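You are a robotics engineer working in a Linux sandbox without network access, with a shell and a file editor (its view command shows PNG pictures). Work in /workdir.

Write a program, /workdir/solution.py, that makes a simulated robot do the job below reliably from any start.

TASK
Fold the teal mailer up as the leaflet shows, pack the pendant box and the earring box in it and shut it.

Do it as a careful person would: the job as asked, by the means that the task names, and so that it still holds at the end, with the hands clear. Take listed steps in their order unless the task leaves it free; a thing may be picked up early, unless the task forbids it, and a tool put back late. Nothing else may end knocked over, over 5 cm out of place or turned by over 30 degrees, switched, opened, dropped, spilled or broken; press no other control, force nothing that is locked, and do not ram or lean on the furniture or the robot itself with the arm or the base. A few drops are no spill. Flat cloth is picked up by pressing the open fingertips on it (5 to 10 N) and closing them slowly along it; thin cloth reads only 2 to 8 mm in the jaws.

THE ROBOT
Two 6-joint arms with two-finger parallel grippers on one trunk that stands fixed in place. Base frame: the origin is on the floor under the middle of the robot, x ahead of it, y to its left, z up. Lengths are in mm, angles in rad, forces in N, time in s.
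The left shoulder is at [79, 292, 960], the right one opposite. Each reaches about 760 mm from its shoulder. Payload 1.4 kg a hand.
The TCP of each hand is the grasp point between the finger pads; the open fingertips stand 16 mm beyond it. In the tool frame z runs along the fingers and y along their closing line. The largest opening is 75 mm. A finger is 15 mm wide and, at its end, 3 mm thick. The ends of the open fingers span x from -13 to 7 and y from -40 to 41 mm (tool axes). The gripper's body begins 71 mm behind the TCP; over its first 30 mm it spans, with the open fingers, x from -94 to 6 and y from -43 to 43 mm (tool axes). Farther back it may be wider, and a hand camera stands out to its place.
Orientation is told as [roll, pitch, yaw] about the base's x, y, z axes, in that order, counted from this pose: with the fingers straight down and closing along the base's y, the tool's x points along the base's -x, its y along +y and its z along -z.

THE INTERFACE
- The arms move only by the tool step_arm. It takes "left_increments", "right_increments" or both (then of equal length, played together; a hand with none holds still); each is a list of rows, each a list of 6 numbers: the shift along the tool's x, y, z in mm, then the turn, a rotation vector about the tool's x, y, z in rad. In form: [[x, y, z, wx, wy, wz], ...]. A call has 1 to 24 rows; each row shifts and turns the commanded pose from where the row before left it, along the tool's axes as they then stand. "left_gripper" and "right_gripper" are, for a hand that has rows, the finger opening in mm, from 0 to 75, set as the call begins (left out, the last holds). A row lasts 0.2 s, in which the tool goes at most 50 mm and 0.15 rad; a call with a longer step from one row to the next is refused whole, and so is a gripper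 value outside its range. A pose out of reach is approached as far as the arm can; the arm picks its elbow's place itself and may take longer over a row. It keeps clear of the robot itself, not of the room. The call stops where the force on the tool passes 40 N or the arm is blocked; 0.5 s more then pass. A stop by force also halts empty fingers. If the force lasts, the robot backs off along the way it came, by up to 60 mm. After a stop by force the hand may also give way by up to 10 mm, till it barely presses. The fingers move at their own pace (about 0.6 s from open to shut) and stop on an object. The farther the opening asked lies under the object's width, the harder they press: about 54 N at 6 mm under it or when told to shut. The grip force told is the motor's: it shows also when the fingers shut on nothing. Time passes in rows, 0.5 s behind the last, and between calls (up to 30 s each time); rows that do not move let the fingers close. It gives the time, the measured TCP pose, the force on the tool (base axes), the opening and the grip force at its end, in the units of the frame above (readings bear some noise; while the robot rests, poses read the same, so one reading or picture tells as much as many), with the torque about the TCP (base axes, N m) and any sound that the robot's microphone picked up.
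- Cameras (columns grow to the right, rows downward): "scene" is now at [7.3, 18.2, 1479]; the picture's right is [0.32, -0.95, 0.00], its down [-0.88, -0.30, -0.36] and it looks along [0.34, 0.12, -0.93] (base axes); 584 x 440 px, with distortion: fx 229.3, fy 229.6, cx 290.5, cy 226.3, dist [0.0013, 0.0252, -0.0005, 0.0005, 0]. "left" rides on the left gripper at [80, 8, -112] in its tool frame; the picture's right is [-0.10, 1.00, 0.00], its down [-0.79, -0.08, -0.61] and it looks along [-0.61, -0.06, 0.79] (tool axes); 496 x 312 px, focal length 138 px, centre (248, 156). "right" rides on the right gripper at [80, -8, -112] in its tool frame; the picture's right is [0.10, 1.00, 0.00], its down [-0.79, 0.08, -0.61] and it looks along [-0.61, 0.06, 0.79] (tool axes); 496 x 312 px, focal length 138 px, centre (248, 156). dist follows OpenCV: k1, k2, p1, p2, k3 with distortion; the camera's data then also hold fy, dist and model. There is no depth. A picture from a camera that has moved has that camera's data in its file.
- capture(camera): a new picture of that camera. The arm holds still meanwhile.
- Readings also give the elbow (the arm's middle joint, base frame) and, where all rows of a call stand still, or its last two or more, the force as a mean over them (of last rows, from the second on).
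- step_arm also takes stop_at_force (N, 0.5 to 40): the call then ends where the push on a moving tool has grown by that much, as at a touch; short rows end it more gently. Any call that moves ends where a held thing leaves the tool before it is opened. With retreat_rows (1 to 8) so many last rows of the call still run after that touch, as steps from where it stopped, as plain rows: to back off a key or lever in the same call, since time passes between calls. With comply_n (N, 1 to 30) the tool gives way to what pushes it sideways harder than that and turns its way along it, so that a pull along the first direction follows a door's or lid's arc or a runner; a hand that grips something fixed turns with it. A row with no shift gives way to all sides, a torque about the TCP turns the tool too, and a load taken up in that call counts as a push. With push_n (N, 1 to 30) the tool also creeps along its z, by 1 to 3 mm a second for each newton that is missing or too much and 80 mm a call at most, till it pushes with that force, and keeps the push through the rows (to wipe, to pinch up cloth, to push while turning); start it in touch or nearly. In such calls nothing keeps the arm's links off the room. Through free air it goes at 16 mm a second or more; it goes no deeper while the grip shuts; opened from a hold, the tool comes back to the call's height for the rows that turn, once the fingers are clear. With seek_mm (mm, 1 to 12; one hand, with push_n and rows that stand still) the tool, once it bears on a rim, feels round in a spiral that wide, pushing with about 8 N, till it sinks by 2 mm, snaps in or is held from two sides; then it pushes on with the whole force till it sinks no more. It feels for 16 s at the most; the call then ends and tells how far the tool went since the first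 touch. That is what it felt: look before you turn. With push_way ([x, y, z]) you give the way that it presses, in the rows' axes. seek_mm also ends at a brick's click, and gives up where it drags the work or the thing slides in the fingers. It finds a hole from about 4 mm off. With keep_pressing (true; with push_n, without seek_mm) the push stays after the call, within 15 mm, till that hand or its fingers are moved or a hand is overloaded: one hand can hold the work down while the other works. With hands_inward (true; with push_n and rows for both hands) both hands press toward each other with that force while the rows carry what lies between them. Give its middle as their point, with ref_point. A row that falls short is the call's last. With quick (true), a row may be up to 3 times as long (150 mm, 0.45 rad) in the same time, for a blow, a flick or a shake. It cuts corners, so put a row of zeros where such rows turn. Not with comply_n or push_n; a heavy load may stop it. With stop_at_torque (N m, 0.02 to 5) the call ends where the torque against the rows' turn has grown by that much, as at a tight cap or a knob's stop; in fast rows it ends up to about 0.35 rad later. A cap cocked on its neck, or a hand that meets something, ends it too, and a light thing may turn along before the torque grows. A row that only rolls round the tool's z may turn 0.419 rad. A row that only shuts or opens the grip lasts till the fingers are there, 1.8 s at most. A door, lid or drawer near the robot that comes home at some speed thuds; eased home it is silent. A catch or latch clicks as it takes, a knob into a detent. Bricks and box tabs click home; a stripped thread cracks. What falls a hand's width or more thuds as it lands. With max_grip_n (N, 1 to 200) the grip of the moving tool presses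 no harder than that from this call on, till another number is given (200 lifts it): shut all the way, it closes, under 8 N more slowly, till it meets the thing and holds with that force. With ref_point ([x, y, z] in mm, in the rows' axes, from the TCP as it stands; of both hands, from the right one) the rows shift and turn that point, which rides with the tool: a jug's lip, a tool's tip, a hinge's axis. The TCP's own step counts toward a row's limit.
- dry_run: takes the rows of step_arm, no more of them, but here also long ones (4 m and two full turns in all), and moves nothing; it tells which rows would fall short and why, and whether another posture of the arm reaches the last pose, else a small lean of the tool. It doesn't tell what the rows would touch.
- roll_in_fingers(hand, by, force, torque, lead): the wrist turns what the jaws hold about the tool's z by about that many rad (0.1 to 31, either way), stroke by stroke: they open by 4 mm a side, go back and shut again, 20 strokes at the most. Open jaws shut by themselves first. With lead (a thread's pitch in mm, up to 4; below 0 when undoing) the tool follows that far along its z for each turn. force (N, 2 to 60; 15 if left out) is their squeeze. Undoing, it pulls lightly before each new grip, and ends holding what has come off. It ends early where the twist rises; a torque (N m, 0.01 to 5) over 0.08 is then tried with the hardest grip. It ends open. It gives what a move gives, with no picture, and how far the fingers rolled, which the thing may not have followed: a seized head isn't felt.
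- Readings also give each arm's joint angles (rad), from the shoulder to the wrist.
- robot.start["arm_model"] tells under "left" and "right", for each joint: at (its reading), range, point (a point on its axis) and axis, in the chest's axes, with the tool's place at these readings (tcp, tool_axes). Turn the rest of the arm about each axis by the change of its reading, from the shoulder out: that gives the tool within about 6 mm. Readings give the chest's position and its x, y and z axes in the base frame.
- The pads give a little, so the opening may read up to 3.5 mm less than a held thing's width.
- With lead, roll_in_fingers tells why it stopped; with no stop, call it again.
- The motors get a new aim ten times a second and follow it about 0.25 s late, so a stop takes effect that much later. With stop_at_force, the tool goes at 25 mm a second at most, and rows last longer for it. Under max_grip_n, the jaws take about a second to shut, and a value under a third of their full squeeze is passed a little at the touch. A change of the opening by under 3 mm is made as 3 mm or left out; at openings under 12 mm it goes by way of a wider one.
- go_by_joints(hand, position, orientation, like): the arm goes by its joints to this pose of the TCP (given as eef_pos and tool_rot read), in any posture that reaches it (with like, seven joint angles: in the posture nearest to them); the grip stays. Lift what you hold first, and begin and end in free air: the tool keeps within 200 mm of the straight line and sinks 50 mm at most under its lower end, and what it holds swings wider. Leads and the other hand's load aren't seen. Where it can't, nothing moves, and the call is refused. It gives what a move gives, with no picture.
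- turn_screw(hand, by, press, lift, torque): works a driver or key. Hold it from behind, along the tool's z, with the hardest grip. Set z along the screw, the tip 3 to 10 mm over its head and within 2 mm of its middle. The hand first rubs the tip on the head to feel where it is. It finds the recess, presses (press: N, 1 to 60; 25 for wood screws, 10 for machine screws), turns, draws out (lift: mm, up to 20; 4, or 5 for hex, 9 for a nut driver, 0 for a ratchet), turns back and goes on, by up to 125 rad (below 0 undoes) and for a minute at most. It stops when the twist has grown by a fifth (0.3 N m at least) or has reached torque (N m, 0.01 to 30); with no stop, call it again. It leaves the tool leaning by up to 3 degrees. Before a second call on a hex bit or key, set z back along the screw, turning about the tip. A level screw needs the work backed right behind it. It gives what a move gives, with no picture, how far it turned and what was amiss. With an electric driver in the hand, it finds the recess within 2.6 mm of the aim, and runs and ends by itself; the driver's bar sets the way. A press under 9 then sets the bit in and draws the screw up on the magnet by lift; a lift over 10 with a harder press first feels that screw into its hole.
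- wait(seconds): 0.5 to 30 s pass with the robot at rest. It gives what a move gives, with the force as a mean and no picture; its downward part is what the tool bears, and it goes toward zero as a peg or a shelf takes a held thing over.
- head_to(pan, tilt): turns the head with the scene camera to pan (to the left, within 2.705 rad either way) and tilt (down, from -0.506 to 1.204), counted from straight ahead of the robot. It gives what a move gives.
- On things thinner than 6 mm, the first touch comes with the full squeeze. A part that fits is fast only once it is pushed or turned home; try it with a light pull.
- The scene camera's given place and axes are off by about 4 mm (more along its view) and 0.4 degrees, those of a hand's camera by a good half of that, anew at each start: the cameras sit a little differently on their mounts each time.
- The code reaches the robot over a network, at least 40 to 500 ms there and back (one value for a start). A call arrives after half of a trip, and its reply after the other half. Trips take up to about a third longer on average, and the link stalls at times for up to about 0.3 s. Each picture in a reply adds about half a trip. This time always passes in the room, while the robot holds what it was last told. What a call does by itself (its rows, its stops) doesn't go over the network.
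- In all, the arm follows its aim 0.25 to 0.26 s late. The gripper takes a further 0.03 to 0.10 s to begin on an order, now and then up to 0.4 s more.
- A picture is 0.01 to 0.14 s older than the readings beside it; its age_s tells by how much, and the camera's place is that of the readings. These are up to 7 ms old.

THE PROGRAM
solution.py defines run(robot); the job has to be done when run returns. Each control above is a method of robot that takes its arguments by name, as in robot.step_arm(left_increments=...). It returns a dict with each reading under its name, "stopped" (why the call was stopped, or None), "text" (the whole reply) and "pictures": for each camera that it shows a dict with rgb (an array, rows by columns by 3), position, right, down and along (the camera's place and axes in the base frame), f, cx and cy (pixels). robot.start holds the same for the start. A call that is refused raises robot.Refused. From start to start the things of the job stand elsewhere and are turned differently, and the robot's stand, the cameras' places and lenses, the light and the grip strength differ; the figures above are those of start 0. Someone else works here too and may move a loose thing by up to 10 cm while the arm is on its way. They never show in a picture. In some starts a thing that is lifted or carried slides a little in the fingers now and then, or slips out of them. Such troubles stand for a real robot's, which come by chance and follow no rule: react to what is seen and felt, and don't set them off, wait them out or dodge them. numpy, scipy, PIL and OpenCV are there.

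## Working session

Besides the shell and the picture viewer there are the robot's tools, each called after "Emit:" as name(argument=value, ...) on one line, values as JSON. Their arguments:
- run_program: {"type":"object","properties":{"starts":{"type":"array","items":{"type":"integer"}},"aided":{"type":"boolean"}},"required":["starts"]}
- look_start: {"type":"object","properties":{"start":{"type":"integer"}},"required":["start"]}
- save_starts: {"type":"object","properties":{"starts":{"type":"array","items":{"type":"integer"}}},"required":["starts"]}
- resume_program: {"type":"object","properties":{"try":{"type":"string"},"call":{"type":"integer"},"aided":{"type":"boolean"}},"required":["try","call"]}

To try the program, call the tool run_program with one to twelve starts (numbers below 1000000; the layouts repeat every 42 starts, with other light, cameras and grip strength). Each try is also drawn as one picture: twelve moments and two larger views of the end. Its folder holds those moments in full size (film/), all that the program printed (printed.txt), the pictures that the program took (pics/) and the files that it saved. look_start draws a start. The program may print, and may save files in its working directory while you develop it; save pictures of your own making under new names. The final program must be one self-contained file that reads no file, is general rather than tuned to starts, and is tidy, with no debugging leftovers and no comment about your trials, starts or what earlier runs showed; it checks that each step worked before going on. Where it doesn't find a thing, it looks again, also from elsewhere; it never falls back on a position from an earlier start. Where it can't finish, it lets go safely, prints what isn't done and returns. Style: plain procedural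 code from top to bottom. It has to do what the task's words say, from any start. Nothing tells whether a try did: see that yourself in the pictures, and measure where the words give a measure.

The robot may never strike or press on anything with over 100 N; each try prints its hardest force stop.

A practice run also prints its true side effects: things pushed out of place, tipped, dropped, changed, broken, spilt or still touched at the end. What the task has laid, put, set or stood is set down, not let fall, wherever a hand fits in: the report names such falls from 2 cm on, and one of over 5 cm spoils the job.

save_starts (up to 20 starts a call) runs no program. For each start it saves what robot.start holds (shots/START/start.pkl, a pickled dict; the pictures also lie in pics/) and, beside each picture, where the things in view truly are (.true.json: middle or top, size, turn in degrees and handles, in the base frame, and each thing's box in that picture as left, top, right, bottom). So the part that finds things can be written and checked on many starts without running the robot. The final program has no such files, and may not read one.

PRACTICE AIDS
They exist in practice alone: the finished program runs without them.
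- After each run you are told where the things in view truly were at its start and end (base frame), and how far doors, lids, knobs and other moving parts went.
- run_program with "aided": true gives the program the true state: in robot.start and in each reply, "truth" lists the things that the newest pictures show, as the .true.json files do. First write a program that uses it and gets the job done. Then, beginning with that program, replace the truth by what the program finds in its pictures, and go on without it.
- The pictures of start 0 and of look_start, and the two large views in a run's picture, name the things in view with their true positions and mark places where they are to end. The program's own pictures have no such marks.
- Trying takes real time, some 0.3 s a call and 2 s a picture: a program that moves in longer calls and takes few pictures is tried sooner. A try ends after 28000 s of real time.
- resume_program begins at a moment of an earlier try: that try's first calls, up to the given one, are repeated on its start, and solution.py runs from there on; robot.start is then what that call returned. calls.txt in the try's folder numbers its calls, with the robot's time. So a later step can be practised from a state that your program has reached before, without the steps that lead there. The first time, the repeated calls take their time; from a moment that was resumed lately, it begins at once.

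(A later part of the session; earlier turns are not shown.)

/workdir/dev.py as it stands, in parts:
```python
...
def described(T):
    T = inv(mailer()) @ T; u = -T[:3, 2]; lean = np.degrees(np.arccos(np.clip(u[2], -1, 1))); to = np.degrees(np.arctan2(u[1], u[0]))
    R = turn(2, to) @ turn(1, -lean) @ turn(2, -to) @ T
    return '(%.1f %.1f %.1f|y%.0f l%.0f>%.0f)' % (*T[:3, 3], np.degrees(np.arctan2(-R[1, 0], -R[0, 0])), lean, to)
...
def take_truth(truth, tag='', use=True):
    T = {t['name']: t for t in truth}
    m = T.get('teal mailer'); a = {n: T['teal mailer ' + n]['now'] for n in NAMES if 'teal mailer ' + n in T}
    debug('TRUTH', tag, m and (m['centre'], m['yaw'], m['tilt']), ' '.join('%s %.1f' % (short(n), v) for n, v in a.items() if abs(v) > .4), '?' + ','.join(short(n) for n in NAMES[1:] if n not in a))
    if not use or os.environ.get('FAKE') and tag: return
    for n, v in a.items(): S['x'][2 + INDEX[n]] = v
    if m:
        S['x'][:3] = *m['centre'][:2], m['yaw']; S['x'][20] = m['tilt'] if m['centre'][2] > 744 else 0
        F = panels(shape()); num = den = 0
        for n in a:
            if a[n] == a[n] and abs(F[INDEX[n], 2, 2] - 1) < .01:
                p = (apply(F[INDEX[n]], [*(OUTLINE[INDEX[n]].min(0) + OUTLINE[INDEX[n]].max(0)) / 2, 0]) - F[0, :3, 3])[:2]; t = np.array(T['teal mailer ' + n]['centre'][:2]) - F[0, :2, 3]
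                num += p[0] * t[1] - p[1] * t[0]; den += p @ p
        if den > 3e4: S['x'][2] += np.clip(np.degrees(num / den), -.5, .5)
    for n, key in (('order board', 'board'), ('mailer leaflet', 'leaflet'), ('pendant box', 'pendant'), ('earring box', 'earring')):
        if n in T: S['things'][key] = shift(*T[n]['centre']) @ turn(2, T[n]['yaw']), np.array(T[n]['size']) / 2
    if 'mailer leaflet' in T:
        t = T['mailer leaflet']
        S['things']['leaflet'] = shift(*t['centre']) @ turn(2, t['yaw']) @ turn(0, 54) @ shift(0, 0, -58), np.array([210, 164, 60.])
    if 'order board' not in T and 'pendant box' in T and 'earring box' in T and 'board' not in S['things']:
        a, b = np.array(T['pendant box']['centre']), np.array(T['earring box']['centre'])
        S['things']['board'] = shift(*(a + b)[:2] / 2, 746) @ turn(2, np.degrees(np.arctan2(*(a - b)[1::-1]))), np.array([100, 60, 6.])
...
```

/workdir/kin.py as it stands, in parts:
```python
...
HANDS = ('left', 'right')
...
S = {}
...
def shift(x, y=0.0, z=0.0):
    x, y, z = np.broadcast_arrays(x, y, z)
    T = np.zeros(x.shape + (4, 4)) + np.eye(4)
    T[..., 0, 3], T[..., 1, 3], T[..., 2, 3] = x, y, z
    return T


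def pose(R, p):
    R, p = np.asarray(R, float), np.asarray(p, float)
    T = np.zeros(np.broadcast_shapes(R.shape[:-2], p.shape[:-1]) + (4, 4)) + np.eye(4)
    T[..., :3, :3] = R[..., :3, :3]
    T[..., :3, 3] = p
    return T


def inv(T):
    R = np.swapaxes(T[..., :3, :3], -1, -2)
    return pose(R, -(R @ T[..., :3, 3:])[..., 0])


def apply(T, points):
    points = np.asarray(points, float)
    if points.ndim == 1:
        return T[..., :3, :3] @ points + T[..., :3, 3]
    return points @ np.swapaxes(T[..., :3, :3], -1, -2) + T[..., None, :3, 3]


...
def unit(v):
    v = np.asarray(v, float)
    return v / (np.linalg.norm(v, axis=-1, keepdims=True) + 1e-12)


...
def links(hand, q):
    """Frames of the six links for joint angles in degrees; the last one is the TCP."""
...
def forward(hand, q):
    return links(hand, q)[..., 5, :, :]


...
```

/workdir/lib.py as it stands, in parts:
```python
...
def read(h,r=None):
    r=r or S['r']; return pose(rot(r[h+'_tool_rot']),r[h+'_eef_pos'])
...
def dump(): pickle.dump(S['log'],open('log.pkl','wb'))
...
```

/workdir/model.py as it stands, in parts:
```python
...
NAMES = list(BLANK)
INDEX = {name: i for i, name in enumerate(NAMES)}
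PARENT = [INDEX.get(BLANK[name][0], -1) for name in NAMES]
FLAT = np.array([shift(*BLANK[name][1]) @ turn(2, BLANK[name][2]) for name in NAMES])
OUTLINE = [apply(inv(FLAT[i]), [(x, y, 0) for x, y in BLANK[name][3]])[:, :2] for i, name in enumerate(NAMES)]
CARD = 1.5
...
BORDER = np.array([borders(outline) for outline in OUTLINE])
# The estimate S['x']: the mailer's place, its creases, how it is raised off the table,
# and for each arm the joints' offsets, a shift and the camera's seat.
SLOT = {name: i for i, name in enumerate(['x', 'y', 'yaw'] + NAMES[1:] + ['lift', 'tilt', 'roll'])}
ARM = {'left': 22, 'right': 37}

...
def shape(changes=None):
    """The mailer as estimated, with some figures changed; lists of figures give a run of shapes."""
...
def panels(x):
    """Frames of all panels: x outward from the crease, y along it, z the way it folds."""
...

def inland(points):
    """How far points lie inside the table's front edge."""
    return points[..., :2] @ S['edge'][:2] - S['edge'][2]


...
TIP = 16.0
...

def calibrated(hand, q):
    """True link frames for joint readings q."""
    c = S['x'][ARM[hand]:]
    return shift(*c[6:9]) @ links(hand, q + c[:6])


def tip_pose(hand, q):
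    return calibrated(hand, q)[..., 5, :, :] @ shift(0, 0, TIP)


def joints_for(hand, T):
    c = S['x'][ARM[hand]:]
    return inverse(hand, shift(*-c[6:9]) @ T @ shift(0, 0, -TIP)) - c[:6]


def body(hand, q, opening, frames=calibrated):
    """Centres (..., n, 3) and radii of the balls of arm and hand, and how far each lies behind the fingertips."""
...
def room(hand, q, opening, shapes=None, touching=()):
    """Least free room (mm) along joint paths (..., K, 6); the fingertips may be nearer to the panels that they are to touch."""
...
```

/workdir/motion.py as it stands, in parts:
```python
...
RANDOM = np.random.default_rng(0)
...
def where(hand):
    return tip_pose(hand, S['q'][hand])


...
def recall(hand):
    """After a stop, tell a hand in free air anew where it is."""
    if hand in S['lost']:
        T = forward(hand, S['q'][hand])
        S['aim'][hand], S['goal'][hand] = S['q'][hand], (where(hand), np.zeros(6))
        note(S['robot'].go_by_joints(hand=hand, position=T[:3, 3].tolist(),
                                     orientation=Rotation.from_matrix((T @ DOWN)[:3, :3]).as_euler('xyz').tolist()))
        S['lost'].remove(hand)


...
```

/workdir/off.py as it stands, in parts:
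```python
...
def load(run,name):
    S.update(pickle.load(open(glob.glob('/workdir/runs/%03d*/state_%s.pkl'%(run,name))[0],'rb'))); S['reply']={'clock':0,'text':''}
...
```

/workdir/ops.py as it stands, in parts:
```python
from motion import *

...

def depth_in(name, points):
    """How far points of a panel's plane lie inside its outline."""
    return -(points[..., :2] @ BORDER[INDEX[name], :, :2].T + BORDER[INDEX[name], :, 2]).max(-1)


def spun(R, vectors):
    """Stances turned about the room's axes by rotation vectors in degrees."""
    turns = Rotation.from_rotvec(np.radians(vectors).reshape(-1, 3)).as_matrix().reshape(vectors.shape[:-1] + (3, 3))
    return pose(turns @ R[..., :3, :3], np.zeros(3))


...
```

View /workdir/tmp/a.png

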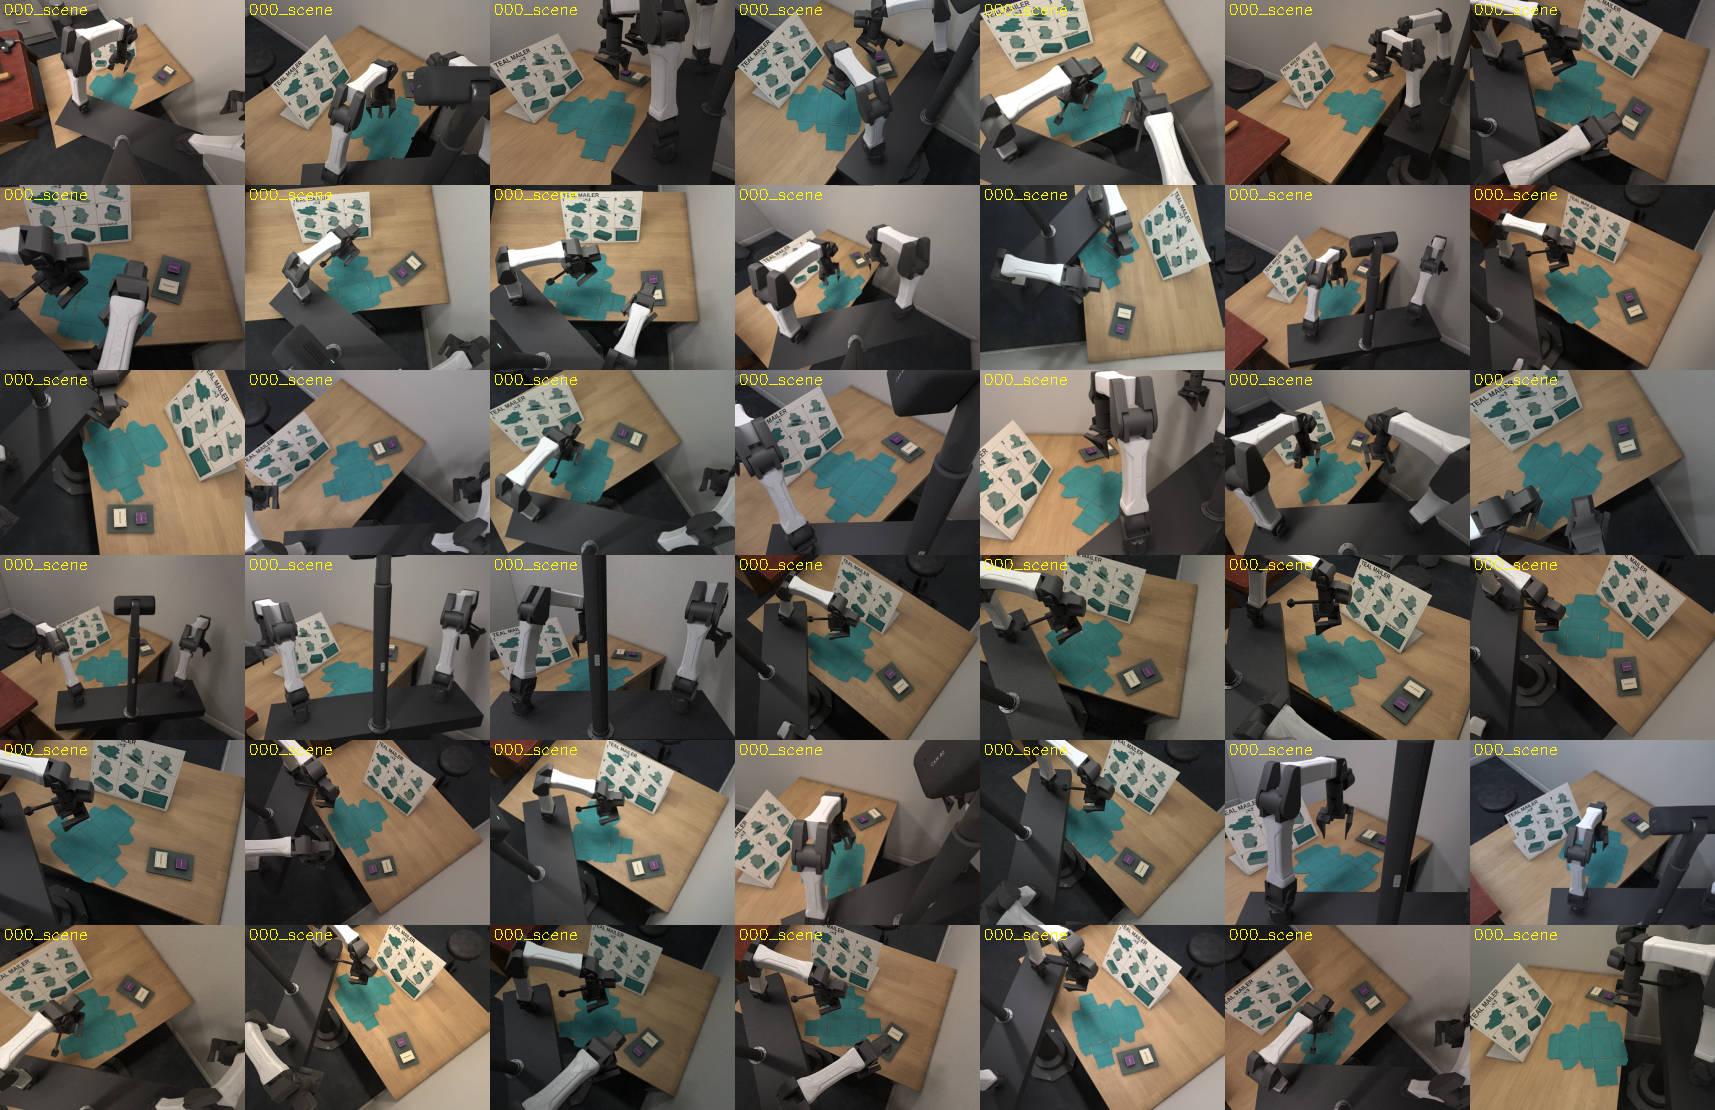

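```bash
cd /workdir && cp -r *.py old/ 2>/dev/null; python3 - <<'E'
s=open('model.py').read()
s=s.replace("""# and for each arm the joints' offsets, a shift and the camera's seat.""","""# for each arm the joints' offsets, a shift, the camera's seat and the joints' passing play, and the scene camera's seat.""")
s=s.replace("ARM = {'left': 22, 'right': 37}","ARM = {'left': 22, 'right': 43, 'scene': 64}\nSIZE = 70")
s=s.replace('''def calibrated(hand, q):
    """True link frames for joint readings q."""
    c = S['x'][ARM[hand]:]
    return shift(*c[6:9]) @ links(hand, q + c[:6])''','''def calibrated(hand, q, x=None):
    """True link frames for joint readings q."""
    c = (S['x'] if x is None else x)[..., ARM[hand]:]
    return shift(*c[..., 6:9].T)[..., None, :, :] @ links(hand, q + c[..., :6] + c[..., 15:21])''')
s=s.replace("shift(0, 0, -TIP)) - c[:6]","shift(0, 0, -TIP)) - c[:6] - c[15:21]")
open('model.py','w').write(s)
E
cat > vision.py <<'E'
from motion import *


# ---------------------------------------------------------------- seeing the mailer

def rim_samples():
    """Points along the panels' borders: panel, place, direction, and whether the card is cut there rather than creased."""
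    rows = []
    for i, outline in enumerate(OUTLINE):
        for a, b in zip(outline, np.roll(outline, -1, 0)):
            count = int(np.linalg.norm(b - a) / 6)
            for p in a + (b - a) * (np.arange(count)[:, None] + 0.5) / max(count, 1):
                x, y, _ = flat = apply(FLAT[i], [*p, 0])
                joined = [j for j in range(len(NAMES)) if i == PARENT[j] or j == PARENT[i]]
                creased = any(depth_in(NAMES[j], apply(inv(FLAT[j]), flat)) > -0.2 for j in joined)
                if not (abs(x) < 13 and y < -110 or abs(x) > 220 and abs(y) < 13):
                    rows.append((i, *p, *unit(b - a), not creased))
    rows = np.array(rows)
    return rows[:, 0].astype(int), rows[:, 1:3], rows[:, 3:5], rows[:, 5] > 0


def face_samples():
    grid = np.mgrid[3.5:190:14, -91:92:14].reshape(2, -1).T
    rows = [(i, *p) for i, name in enumerate(NAMES) for p in grid - [94 * (i == 0), 0] if depth_in(name, p) > 3]
    return np.array(rows)[:, 0].astype(int), np.c_[np.array(rows)[:, 1:], np.zeros(len(rows))]


RIM_PANEL, RIM_PLACE, RIM_WAY, RIM_CUT = rim_samples()
FACE_PANEL, FACE_PLACE = face_samples()


def project(view, camera, points):
    p = apply(inv(camera), points)
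    return np.where(p[..., 2:] > 15, p[..., :2] / np.maximum(p[..., 2:], 1) * view['f'] + view['centre'], -999)


def rays(view, camera, pixels):
    xy = (pixels - view['centre']) / view['f']
    return unit(np.concatenate([xy, np.ones_like(xy[..., :1])], -1) @ camera[:3, :3].T)


def sample(image, pixels):
    """The picture's values at these pixels; zero outside it."""
    flat = np.asarray(pixels, np.float32).reshape(-1, 2)
    padded = np.resize(flat, (len(flat) // 1000 + 1, 1000, 2))
    values = cv2.remap(image, padded, None, cv2.INTER_LINEAR)
    return values.reshape((-1,) + image.shape[2:])[:len(flat)].reshape(pixels.shape[:-1] + image.shape[2:])


def camera_of(view, x=None):
    """Where the camera truly stood, by the estimate x."""
    x = S['x'] if x is None else x
    name = view['name']
    seat = x[..., ARM[name] + 9 * (name in HANDS):][..., :6]
    seat = view['seat'] @ pose(Rotation.from_rotvec(np.radians(seat[..., 3:])).as_matrix(), seat[..., :3])
    return calibrated(name, view['q'], x)[..., 5, :, :] @ seat if name in HANDS else seat


def prepare(name, picture):
    """A picture made ready for measuring: its colours, how teal each pixel is, and where the robot does not hide the room."""
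    rgb, f, centre = picture['rgb'], picture['f'], np.array([picture['cx'], picture['cy']])
    if 'dist' in picture:
        given, wanted = (np.array([[f, 0, centre[0]], [0, fy, centre[1]], [0, 0, 1]]) for fy in (picture['fy'], f))
        rgb = cv2.undistort(rgb, given, np.array(picture['dist']), None, wanted)
    colour = cv2.GaussianBlur(rgb.astype(np.float32), (0, 0), 0.6)
    red, green, blue = np.moveaxis(colour, 2, 0)
    teal = np.clip((np.minimum(green, 0.5 * (green + blue)) - red) / (colour.mean(2) + 14) * 3.5 - 0.45, 0, 1)
    told = pose(np.array([picture['right'], picture['down'], picture['along']]).T, picture['position'])
    view = dict(name=name, f=f, centre=centre - 0.5, colour=colour, teal=teal, seat=told)
    if name in HANDS:
        view.update(q=S['q'][name], seat=inv(forward(name, S['q'][name])) @ told)
    camera = camera_of(view)
    way = rays(view, camera, np.moveaxis(np.mgrid[1.5:rgb.shape[0]:4, 1.5:rgb.shape[1]:4][::-1], 0, 2))
    hidden = np.zeros(way.shape[:2], bool)
    for hand in HANDS:
        centres, radii, _ = body(hand, S['q'][hand], S['reply'][hand + '_width'])
        far = np.linalg.norm(centres - camera[:3, 3], axis=1)
        seen = far > radii + 40 * (hand == name)
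        wide = np.arcsin((radii[seen] + (1.5 if hand == name else 7)) / (far[seen] + 7)) + 2.5 / f
        hidden |= (way @ unit(centres - camera[:3, 3])[seen].T > np.cos(wide)).any(2)
    view['open'] = cv2.resize((~hidden).astype(np.float32), rgb.shape[1::-1])
    view['open'][:3] = view['open'][-3:] = view['open'][:, :3] = view['open'][:, -3:] = 0
    return view


def first_hit(frames, eye, way):
    """For rays (K, n, 3) from the eye into K shapes: which panel each meets first, and how far off (inf for none)."""
    back = inv(frames).astype(np.float32)
    start = apply(back, eye.astype(np.float32)).astype(np.float32)[:, :, None]
    way = way.astype(np.float32)[:, None] @ np.swapaxes(back[..., :3, :3], -1, -2)
    far = -start[..., 2] / (way[..., 2] + 1e-9)
    lines = BORDER.astype(np.float32)
    outside = ((start[..., :2] + far[..., None] * way[..., :2]) @ np.swapaxes(lines[..., :2], 1, 2) + lines[:, None, :, 2]).max(-1)
    far = np.where((outside < 1.2) & (far > 0), far, np.inf)
    return far.argmin(1), far.min(1)


def rim_in_view(view, camera, frames, chosen):
    """The chosen rim samples of K shapes as the camera sees them: their place on the panel, pixel, outward direction,
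    weight (zero where hidden or not to be made out) and whether more card lies beyond them."""
    F, eye = frames[:, RIM_PANEL[chosen]], camera[:3, 3]
    place, way = RIM_PLACE[chosen], RIM_WAY[chosen]
    along = (F[..., :3, :2] @ way[:, :, None])[..., 0]
    side = np.sign(((eye - F[..., :3, 3]) * F[..., :3, 2]).sum(-1))
    normal, outward = F[..., :3, 2] * side[..., None], np.cross(along, F[..., :3, 2])
    points = (F[..., :3, :2] @ place[:, :, None])[..., 0] + F[..., :3, 3] + CARD * normal
    pixel = project(view, camera, points)
    step, aside = project(view, camera, points + along) - pixel, project(view, camera, points + outward) - pixel
    out = unit(step[..., ::-1] * [1, -1])
    across = (aside * out).sum(-1)
    out *= np.sign(across)[..., None]
    far = np.linalg.norm(points - eye, axis=-1)
    within, beyond = (first_hit(frames, eye, rays(view, camera, pixel + reach * out)) for reach in (-2.5, 2 + 2.5 * view['f'] / far[..., None]))
    seen = (within[0] == RIM_PANEL[chosen]) & (beyond[1] > far - np.where(RIM_CUT[chosen], 3, 14)) & (beyond[0] != RIM_PANEL[chosen]) | (
        (within[0] == RIM_PANEL[chosen]) & np.isinf(beyond[1]))
    inner = np.isfinite(beyond[1])
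    alike = np.abs((frames[np.arange(len(frames))[:, None], beyond[0], :3, 2] * normal).sum(-1)) > 0.9
    cut_shows = RIM_CUT[chosen] & ((outward * (eye - points)).sum(-1) / far * 3 * view['f'] / far > 0.9)
    seen &= (~inner | ~alike | cut_shows) & (np.abs(across) > 0.15) & (sample(view['open'], pixel) > 0.9)
    weight = seen * np.minimum(np.linalg.norm(step, axis=-1) * 1.2, 1) * np.where(inner & ~cut_shows, 0.5, 1)
    return np.concatenate([place + 0 * side[..., None], CARD * side[..., None]], -1), pixel, out, weight, inner


def edge_marks(view, pixel, out, inner, reach):
    """How much the picture looks like the card's edge at each half pixel within reach of these pixels."""
    steps = np.arange(-reach - 2, reach + 2.1, 0.5)
    at = pixel[..., None, :] + steps[:, None] * out[..., None, :]
    aside = 1.3 * out[..., None, ::-1] * [1, -1]
    colour, teal = (sample(view[key], at + aside) + sample(view[key], at - aside) for key in ('colour', 'teal'))
    change = np.linalg.norm(colour[..., 6:-2, :] - colour[..., 2:-6, :], axis=-1)
    change /= change + 0.3 * colour[..., :-8, 1] + 25
    return 1.5 * change * teal[..., :-8] / 2 * (1 - np.minimum(teal[..., 7:-1], teal[..., 8:]) / 2 * np.where(inner, 0.25, 0.9)[..., None])


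def fit(views, x, P):
    """The estimate and its covariance after fitting the card's edges in these views; x and P are those before."""
    start, tight, doubt = x, np.linalg.inv(P), P
    everything = np.arange(len(RIM_PANEL))
    for trust in (0.002, 0.01, 0.05, 0.25, 1, 1):
        tried = x + np.vstack([np.zeros(SIZE), 0.02 * np.eye(SIZE)])
        frames = panels(tried)
        rows = []
        for view in views:
            cameras = camera_of(view, tried)
            place, pixel, out, weight, inner = (a[0] for a in rim_in_view(view, cameras[0], frames[:1], everything))
            seen = weight > 0
            F = frames[:, RIM_PANEL[seen]]
            points = (F[..., :3, :3] @ place[seen, :, None])[..., 0] + F[..., :3, 3]
            pixels = project(view, cameras, points)
            J = ((pixels[1:] - pixels[0]) * out[seen]).sum(-1).T / 0.02
            spread = np.sqrt(((J @ doubt) * J).sum(1) + 1.5)
            reach = int(np.clip(2.5 * spread.max(initial=0), 4, 26))
            steps = np.arange(-reach, reach + 0.1, 0.5)
            marks = edge_marks(view, pixel[seen], out[seen], inner[seen], reach)
            best = (marks * np.exp(-0.2 * (steps / spread[:, None]) ** 2)).argmax(1)
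            near = np.maximum(marks - 0.75 * marks[np.arange(len(best)), best, None], 0) * (np.abs(steps - steps[best, None]) < 1.6)
            found = np.clip((marks[np.arange(len(best)), best] - 0.15) / 0.25, 0, 1)
            noise = 0.5 + 0.6 * view['f'] / np.linalg.norm(points[0] - cameras[0, :3, 3], axis=1)
            rows.append(np.c_[J, near @ steps / (near.sum(1) + 1e-9), weight[seen], found, noise, RIM_PANEL[seen]])
        rows = np.vstack(rows)
        J, (miss, weight, found, noise, owner) = rows[:, :SIZE], rows[:, SIZE:].T
        left = miss * 0
        for _ in range(5):
            agree = found / (1 + (left / (1.2 * noise * trust ** -0.25)) ** 2) ** 2
            weighted = J.T * (trust * weight * agree / (2.5 * noise) ** 2)
            doubt = np.linalg.inv(tight + weighted @ J)
            step = doubt @ (weighted @ miss - tight @ (x - start))
            left = miss - J @ step
        x = x + step
    owner = owner.astype(int)
    return x, doubt, np.bincount(owner, weight, len(NAMES)), np.bincount(owner, weight * found * (np.abs(left) < 1.6 * noise), len(NAMES))
E
python3 - <<'E'
s=open('/workdir/ops.py').read()
i=s.index('def depth_in');j=s.index('def spun')
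d=s[i:j]; s=s[:i]+s[j:]; open('/workdir/ops.py','w').write(s.replace('from motion import *','from vision import *'))
s=open('/workdir/model.py').read()
s=s.replace('def inland(points)',d+'def inland(points)'); open('/workdir/model.py','w').write(s)
E
cat > vt.py <<'E'
"offline vision tools"
import pickle,glob,time
from vision import *
np.set_printoptions(precision=1,suppress=True,linewidth=200)
def short(n): return ''.join(w[0] for w in n.split())
def entries(run):
    "log entries with the true state of the mailer (e['t']) and which of its figures are known"
    L=pickle.load(open(glob.glob('/workdir/runs/%03d*/log.pkl'%run)[0],'rb'))
    t=L[0]['x'][:22].copy()
    for e in L:
        T={k['name']:k for f in L if f['r']['clock']==e['r']['clock'] for k in f['truth'] or []}
        known=np.zeros(22,bool)
        for n in NAMES[1:]:
            if 'teal mailer '+n in T: t[SLOT[n]]=T['teal mailer '+n]['now']; known[SLOT[n]]=1
        m=T.get('teal mailer')
        if m:
            t[:3]=*m['centre'][:2],m['yaw']; t[19:22]=0,(m['tilt'] if m['centre'][2]>744 else 0),0; known[:3]=1; known[19:]=m['centre'][2]<=743
            from scipy.optimize import least_squares
            def f(d):
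                x=t.copy(); x[:3]+=d; F=panels(x); o=[(F[0,:2,3]-m['centre'][:2]),[d[2]]]
                for n in NAMES[1:]:
                    k=T.get('teal mailer '+n)
                    if k: i=INDEX[n]; o.append((F[i,:2,3]-k['pivot'][:2])@(F[i,:2,:1] if 0 else np.eye(2)) if 0 else [np.cross(unit(k['axis']),F[i,:3,3]-k['pivot'])[2]]); 
                return np.concatenate(o)
            t[:3]+=np.clip(least_squares(f,np.zeros(3)).x,-.6,.6) if t[20]==0 else 0
        e['t']=t.copy(); e['known']=known
    return L
def stage(e,x=None):
    if x is not None: S['x']=x
    S['reply']=e['r']; S['q']=e['q']
    return prepare(e['cam'],e['pic'])
def draw(view,x,sc=2,text=''):
    im=cv2.resize(view['colour'][...,::-1],None,fx=sc,fy=sc,interpolation=cv2.INTER_CUBIC); im=(255*(np.clip(im,0,255)/255)**.75)
    im[...,2]+=40*(1-cv2.resize(view['open'],im.shape[1::-1])); im=np.ascontiguousarray(np.clip(im,0,255).astype(np.uint8))
    pl,px,out,w,inner=(a[0] for a in rim_in_view(view,camera_of(view,x),panels(x[None]),np.arange(len(RIM_PANEL))))
    for p,k,i in zip(px,w,inner):
        if k>0: cv2.circle(im,tuple(((p+.5)*sc*8-4).astype(int)),10,(0,255,255) if i else (0,0,255),-1,cv2.LINE_AA,3)
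    cv2.putText(im,text,(3,16),0,.55,(0,255,0),1); return cv2.resize(im,(int(496*sc),int(312*sc)))
def sheet(ims,c=2,f='/workdir/tmp/a.png'):
    while len(ims)%c: ims.append(ims[0]*0)
    cv2.imwrite(f,np.vstack([np.hstack(ims[k:k+c]) for k in range(0,len(ims),c)]))
CAL={'left': ([-0.72, 0.49, -0.15, -6.33, -1.51, 1.38], [-14.91, 2.55, -0.59]), 'right': ([-0.46, 1.88, -1.9, 8.06, -1.18, 5.46], [15.06, -8.56, -3.76])}
def cal15():
    x=np.zeros(SIZE)
    for h in HANDS:
        dq,t=CAL[h]; x[ARM[h]:ARM[h]+9]=*(np.degrees(dq)/100*([-1,1,1,1,-1,-1] if h=='left' else 1)),*(np.array(t)+[0,0,3.7])
    return x
E
cat > tmp/v1.py <<'E'
import sys; sys.path.insert(0,'/workdir')
from vt import *
L=entries(45); ims=[]
for e in [e for e in L if e['r']['clock'] in (562.1,574.3,576.6,667.3,699.6) or abs(e['r']['clock']-562.1)<.06 or abs(e['r']['clock']-574.3)<.06 or abs(e['r']['clock']-667.3)<.06 or abs(e['r']['clock']-699.6)<.06][:6]:
    x=cal15(); x[:22]=e['t']; t0=time.time(); v=stage(e,x); t1=time.time()
    sd=np.full(SIZE,1e-3); sd[:22]=np.where(e['known'],.2,3); sd[19:22]=.2
    c=ARM[e['cam']]
    if e['cam']=='scene': sd[c:c+6]=4,4,6,.4,.4,.4
    else: sd[c+15:c+21]=.5,.5,.5,2,2,2; sd[c+6:c+9]=3
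    y,P,w,ok=fit([v],x,np.diag(sd**2)); print(e['cam'],'%.2f %.2f'%(t1-t0,time.time()-t1),w.sum().round(),ok.sum().round(),(y-x)[c+15:c+21],(camera_of(v,y)-camera_of(v,x))[:3,3])
    ims.append(draw(v,y,1.6,'%s %.1f'%(e['cam'],e['r']['clock'])))
sheet(ims)
E
python3 tmp/v1.py
```

```text
left 0.03 0.08 151.0 142.0 [-0.  -0.2  0.1 -0.4  0.6  0.4] [-2.   0.6  0.9]
right 0.01 0.06 146.0 115.0 [ 0.  -0.1 -0.  -0.  -0.2 -0.3] [-0.5 -0.3  1.7]
scene 0.02 0.05 53.0 50.0 [] [-0.3 -1.2  0.4]
right 0.01 0.06 94.0 10.0 [ 0.1 -0.2 -0.2 -2.  -1.4 -1.7] [ 7.4  1.8 -2.2]
right 0.01 0.06 133.0 108.0 [ 0.2 -0.1 -0.   0.2 -0.3 -0.3] [-1.3  0.6  1.5]
right 0.01 0.06 132.0 114.0 [ 0.2 -0.   0.   0.2 -0.6 -0.7] [-1.   0.9 -0.2]
```

View /workdir/tmp/a.png

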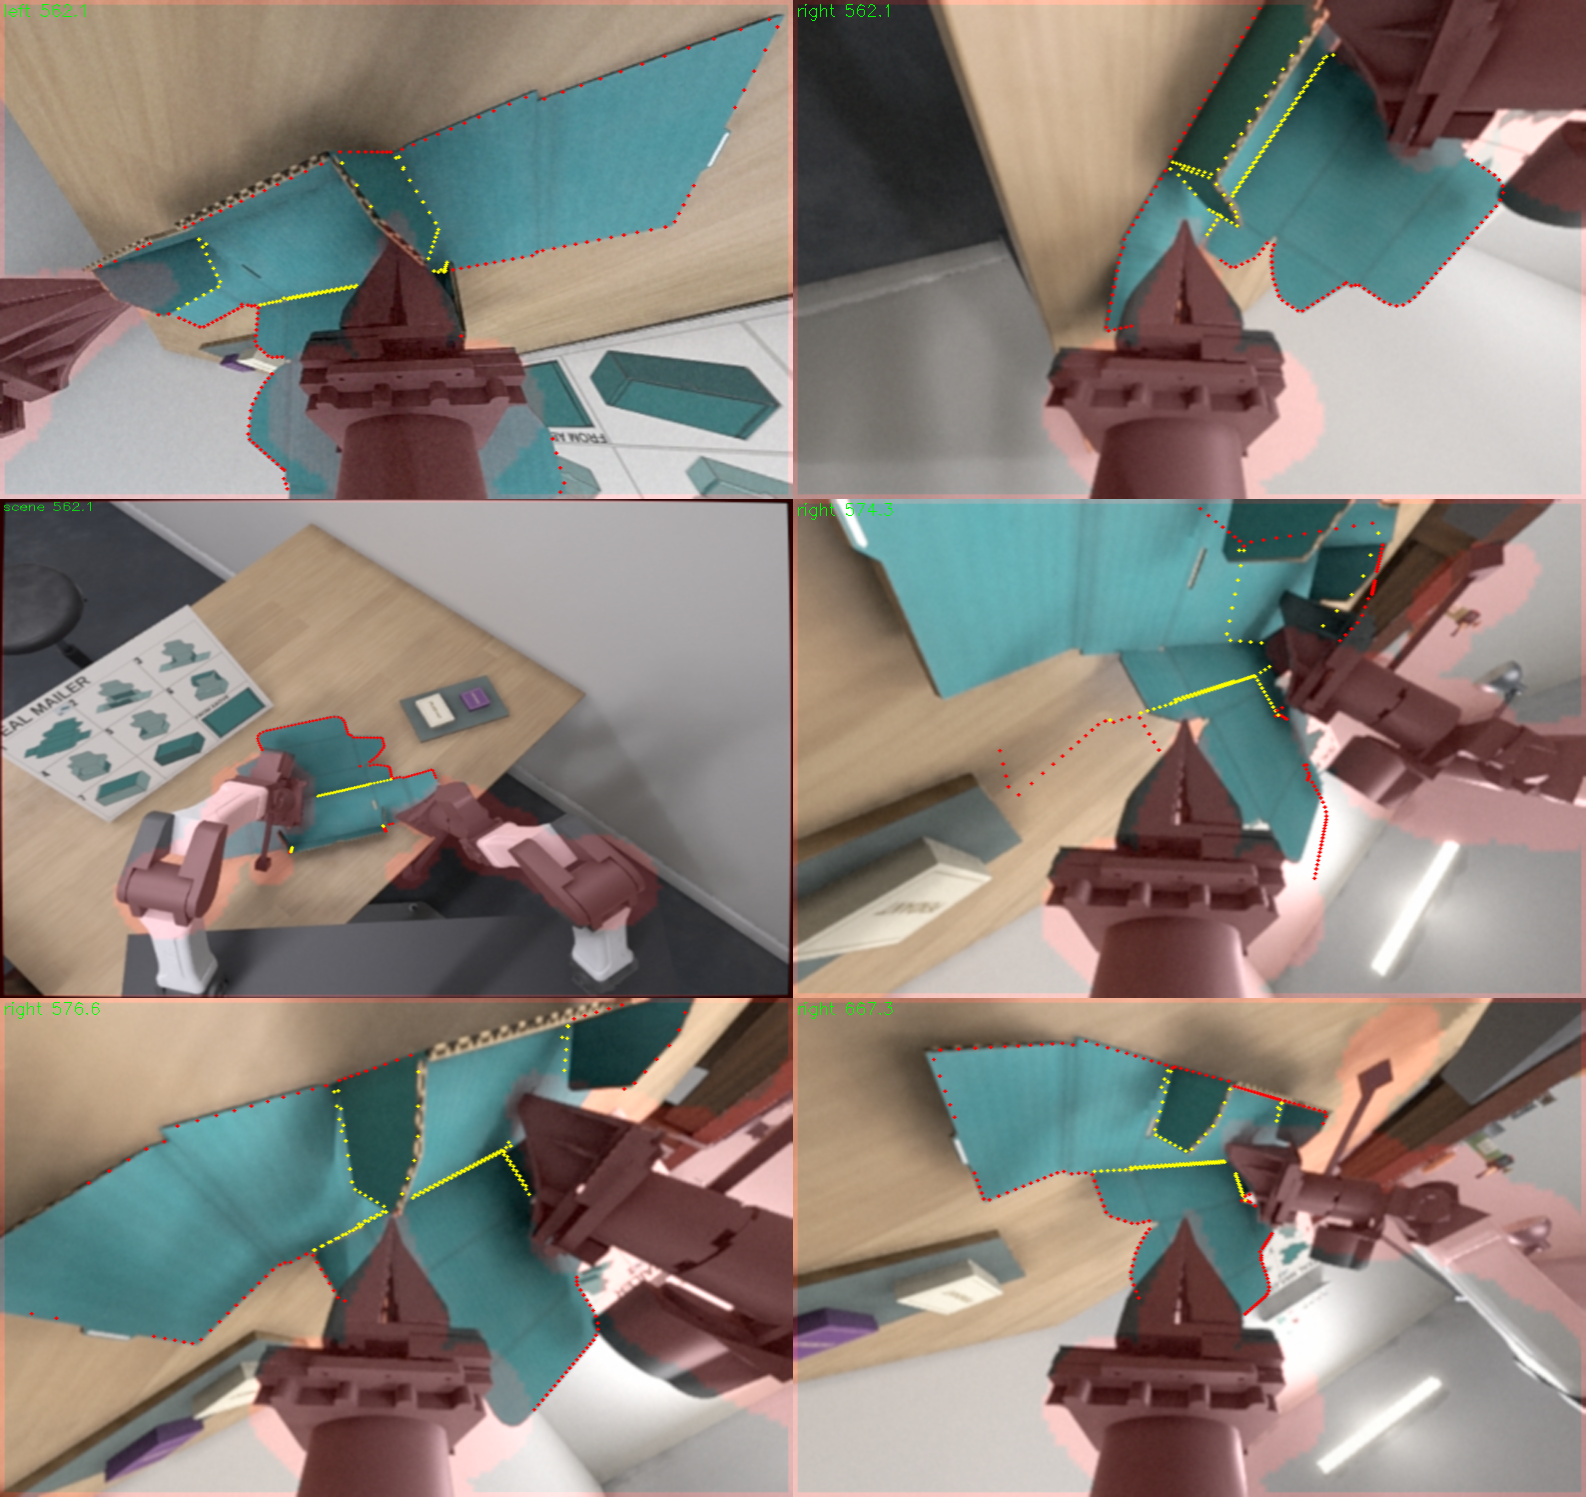

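```bash
cd /workdir && cat > tmp/v2.py <<'E'
import sys; sys.path.insert(0,'/workdir')
from vt import *
import dev
L=entries(45)
e=[e for e in L if abs(e['r']['clock']-574.3)<.06][0]
print(e['pic']['age_s'],e['q']['right'],e['aim']['right'],e['r']['right_force'],np.degrees(e['r']['right_joint angles']))
x=cal15(); x[:22]=e['t']; v=stage(e,x); c=43
best=[]
for k in range(40):
    z=x.copy(); z[c+6:c+9]+=RANDOM.normal(0,25,3); z[c+18:c+21]+=RANDOM.normal(0,4,3)
    sd=np.full(SIZE,1e-3); sd[c+15:c+21]=.5,.5,.5,4,4,4; sd[c+6:c+9]=15
    y,P,w,ok=fit([v],z,np.diag(sd**2)); best.append((ok.sum(),w.sum(),y))
ok,w,y=max(best,key=lambda b:b[0]); print(ok,w,(y-x)[c:c+21])
print(dev.described(tip_pose('right',e['q']['right']))); S['x']=y; print(dev.described(tip_pose('right',e['q']['right'])))
E
python3 tmp/v2.py; grep -n -A14 'clock: 57[0-4]' runs/045*/texts.txt | grep -i 'clock\|right_eef\|right_force\|right_joint\|reach' | cut -c1-150; grep -n '^## 3[67]' runs/045*/texts.txt | cut -c1-120
```

```text
0.039 [ 22.2  57.8  78.   21.7 -48.4   3.2] [ 22.4  57.5  78.5  19.4 -47.9   4.7] [2.3, -0.7, -1.9] [22.2 57.9  0.  78.  21.7 41.6  3.2]
87.40985221326015 103.24519790482937 [ 0.  -0.  -0.  -0.  -0.  -0.   7.8  3.1 30.1  0.  -0.   0.  -0.   0.  -0.   0.2 -0.1 -0.1 -7.5  0.5  0.5]
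(122.0 34.1 28.3|y102 l51>-5)
(115.5 68.3 63.1|y105 l53>-11)
436:clock: 571.8
445-right_eef_pos: [509.4, 3.9, 755.9]
447-right_force: [-2.7, 0.0, 1.1]
457:clock: 572.5
467-right_eef_pos: [509.6, 3.9, 756.1]
469-right_force: [-1.5, -1.6, -0.2]
480:clock: 574.3
489-right_eef_pos: [462.6, 0.6, 781.1]
491-right_force: [2.3, -0.7, -1.9]
366:## 360 step_arm {'left_increments': 2} 
387:## 361 step_arm {'left_increments': 1} 
408:## 362 step_arm {'left_increments': 3} 
429:## 363 capture {'camera': 'left'} 
431:## 364 capture {'camera': 'right'} 
433:## 365 capture {'camera': 'scene'} 
435:## 366 step_arm {'right_gripper': 0.0, 'right_increments': 22} 
456:## 367 step_arm {'right_increments': 1} 
479:## 368 step_arm {'right_increments': 6} 
500:## 369 capture {'camera': 'right'} 
502:## 370 step_arm {'right_increments': 8} 
523:## 371 capture {'camera': 'right'} 
525:## 372 step_arm {'right_increments': 6} 
546:## 373 capture {'camera': 'right'} 
548:## 374 step_arm {'left_increments': 11, 'right_increments': 11} 
572:## 375 step_arm {'right_increments': 11} 
593:## 376 step_arm {'right_increments': 1} 
614:## 377 capture {'camera': 'left'} 
616:## 378 capture {'camera': 'right'} 
618:## 379 capture {'camera': 'scene'} 
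```

```bash
cd /workdir && cat >> tmp/v2.py <<'E'
S['x']=y; v=stage(e,y); sheet([draw(v,y,1.6)],1)
E
python3 tmp/v2.py >/dev/null; sed -n 479,501p runs/045*/texts.txt | cut -c1-250; cat > tmp/v3.py <<'E'
import sys; sys.path.insert(0,'/workdir')
from vt import *
import dev
out=[]
for run in (35,36,37,38,39,40,41,42,43,44,45):
  try: L=entries(run)
  except Exception as ex: print(run,ex); continue
  for e in L:
    if e['cam']=='scene' or not e['known'][0] or e['t'][20]>0: continue
    x=cal15(); x[:22]=e['t']; v=stage(e,x)
    sd=np.full(SIZE,1e-3); sd[:22]=np.where(e['known'],.2,3); sd[19:22]=.2
    c=ARM[e['cam']]; sd[c+15:c+21]=.5,.5,.5,3,3,3; sd[c+6:c+9]=4
    y,P,w,ok=fit([v],x,np.diag(sd**2)); h=e['cam']
    S['x']=x; A=tip_pose(h,e['q'][h]); S['x']=y; B=tip_pose(h,e['q'][h])
    load=np.abs(e['aim'][h]-e['q'][h]).max()
    out.append(dict(run=run,clock=e['r']['clock'],h=h,q=e['q'][h],aim=e['aim'][h],seat=v['seat'],C=camera_of(v,y),w=w.sum(),ok=ok.sum(),d=(B-A)[:3,3],force=e['r'][h+'_force'],tag=e['tag']))
    if w.sum()>40 and ok.sum()<.6*w.sum(): print(run,e['r']['clock'],h,e['tag'],round(w.sum()),round(ok.sum()),(B-A)[:3,3],e['q'][h],e['r'][h+'_force'])
pickle.dump(out,open('tmp/poses.pkl','wb')); print(len(out))
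E
time python3 tmp/v3.py
```

```text
## 368 step_arm {'right_increments': 6} 
clock: 574.3
left_eef_pos: [384.0, 187.8, 756.1]
left_tool_rot: [-0.087, -0.087, -0.119]
left_force: [0.0, 0.4, 14.3]
left_ft_torque: [-0.04, 0.0, -0.01]
left_width: 0.0
left_grasp_force: 44.3
left_joint angles: [0.278, 0.642, 0.0, 1.923, 0.475, 1.497, 0.159]
left_elbow: [230.9, 251.0, 1171.1]
right_eef_pos: [462.6, 0.6, 781.1]
right_tool_rot: [0.859, -0.351, 0.349]
right_force: [2.3, -0.7, -1.9]
right_ft_torque: [0.05, 0.03, 0.02]
right_width: 0.0
right_grasp_force: 39.0
right_joint angles: [0.387, 1.011, 0.0, 1.361, 0.379, 0.726, 0.056]
right_elbow: [285.1, -207.9, 1100.1]
right joints allow a turn about the tool's z of: [1.92, -2.094]
chest position: [-0.2, -0.3, 960.1]
chest axes: [[1.0, 0.0, 0.0002], [0.0, 1.0, 0.0001], [-0.0002, -0.0001, 1.0]]
## 369 capture {'camera': 'right'} 
taken
44 450.7 right peek 75 9 [ 7.7  3.  14.2] [ 17.1  60.3  82.8   4.9 -64.9  12.4] [2.7, 0.8, -2.1]
45 574.3 right peek 91 10 [10.3  7.7  9.8] [ 22.2  57.8  78.   21.7 -48.4   3.2] [2.3, -0.7, -1.9]
203
real	0m14.547s
user	0m25.534s
sys	0m0.208s
```

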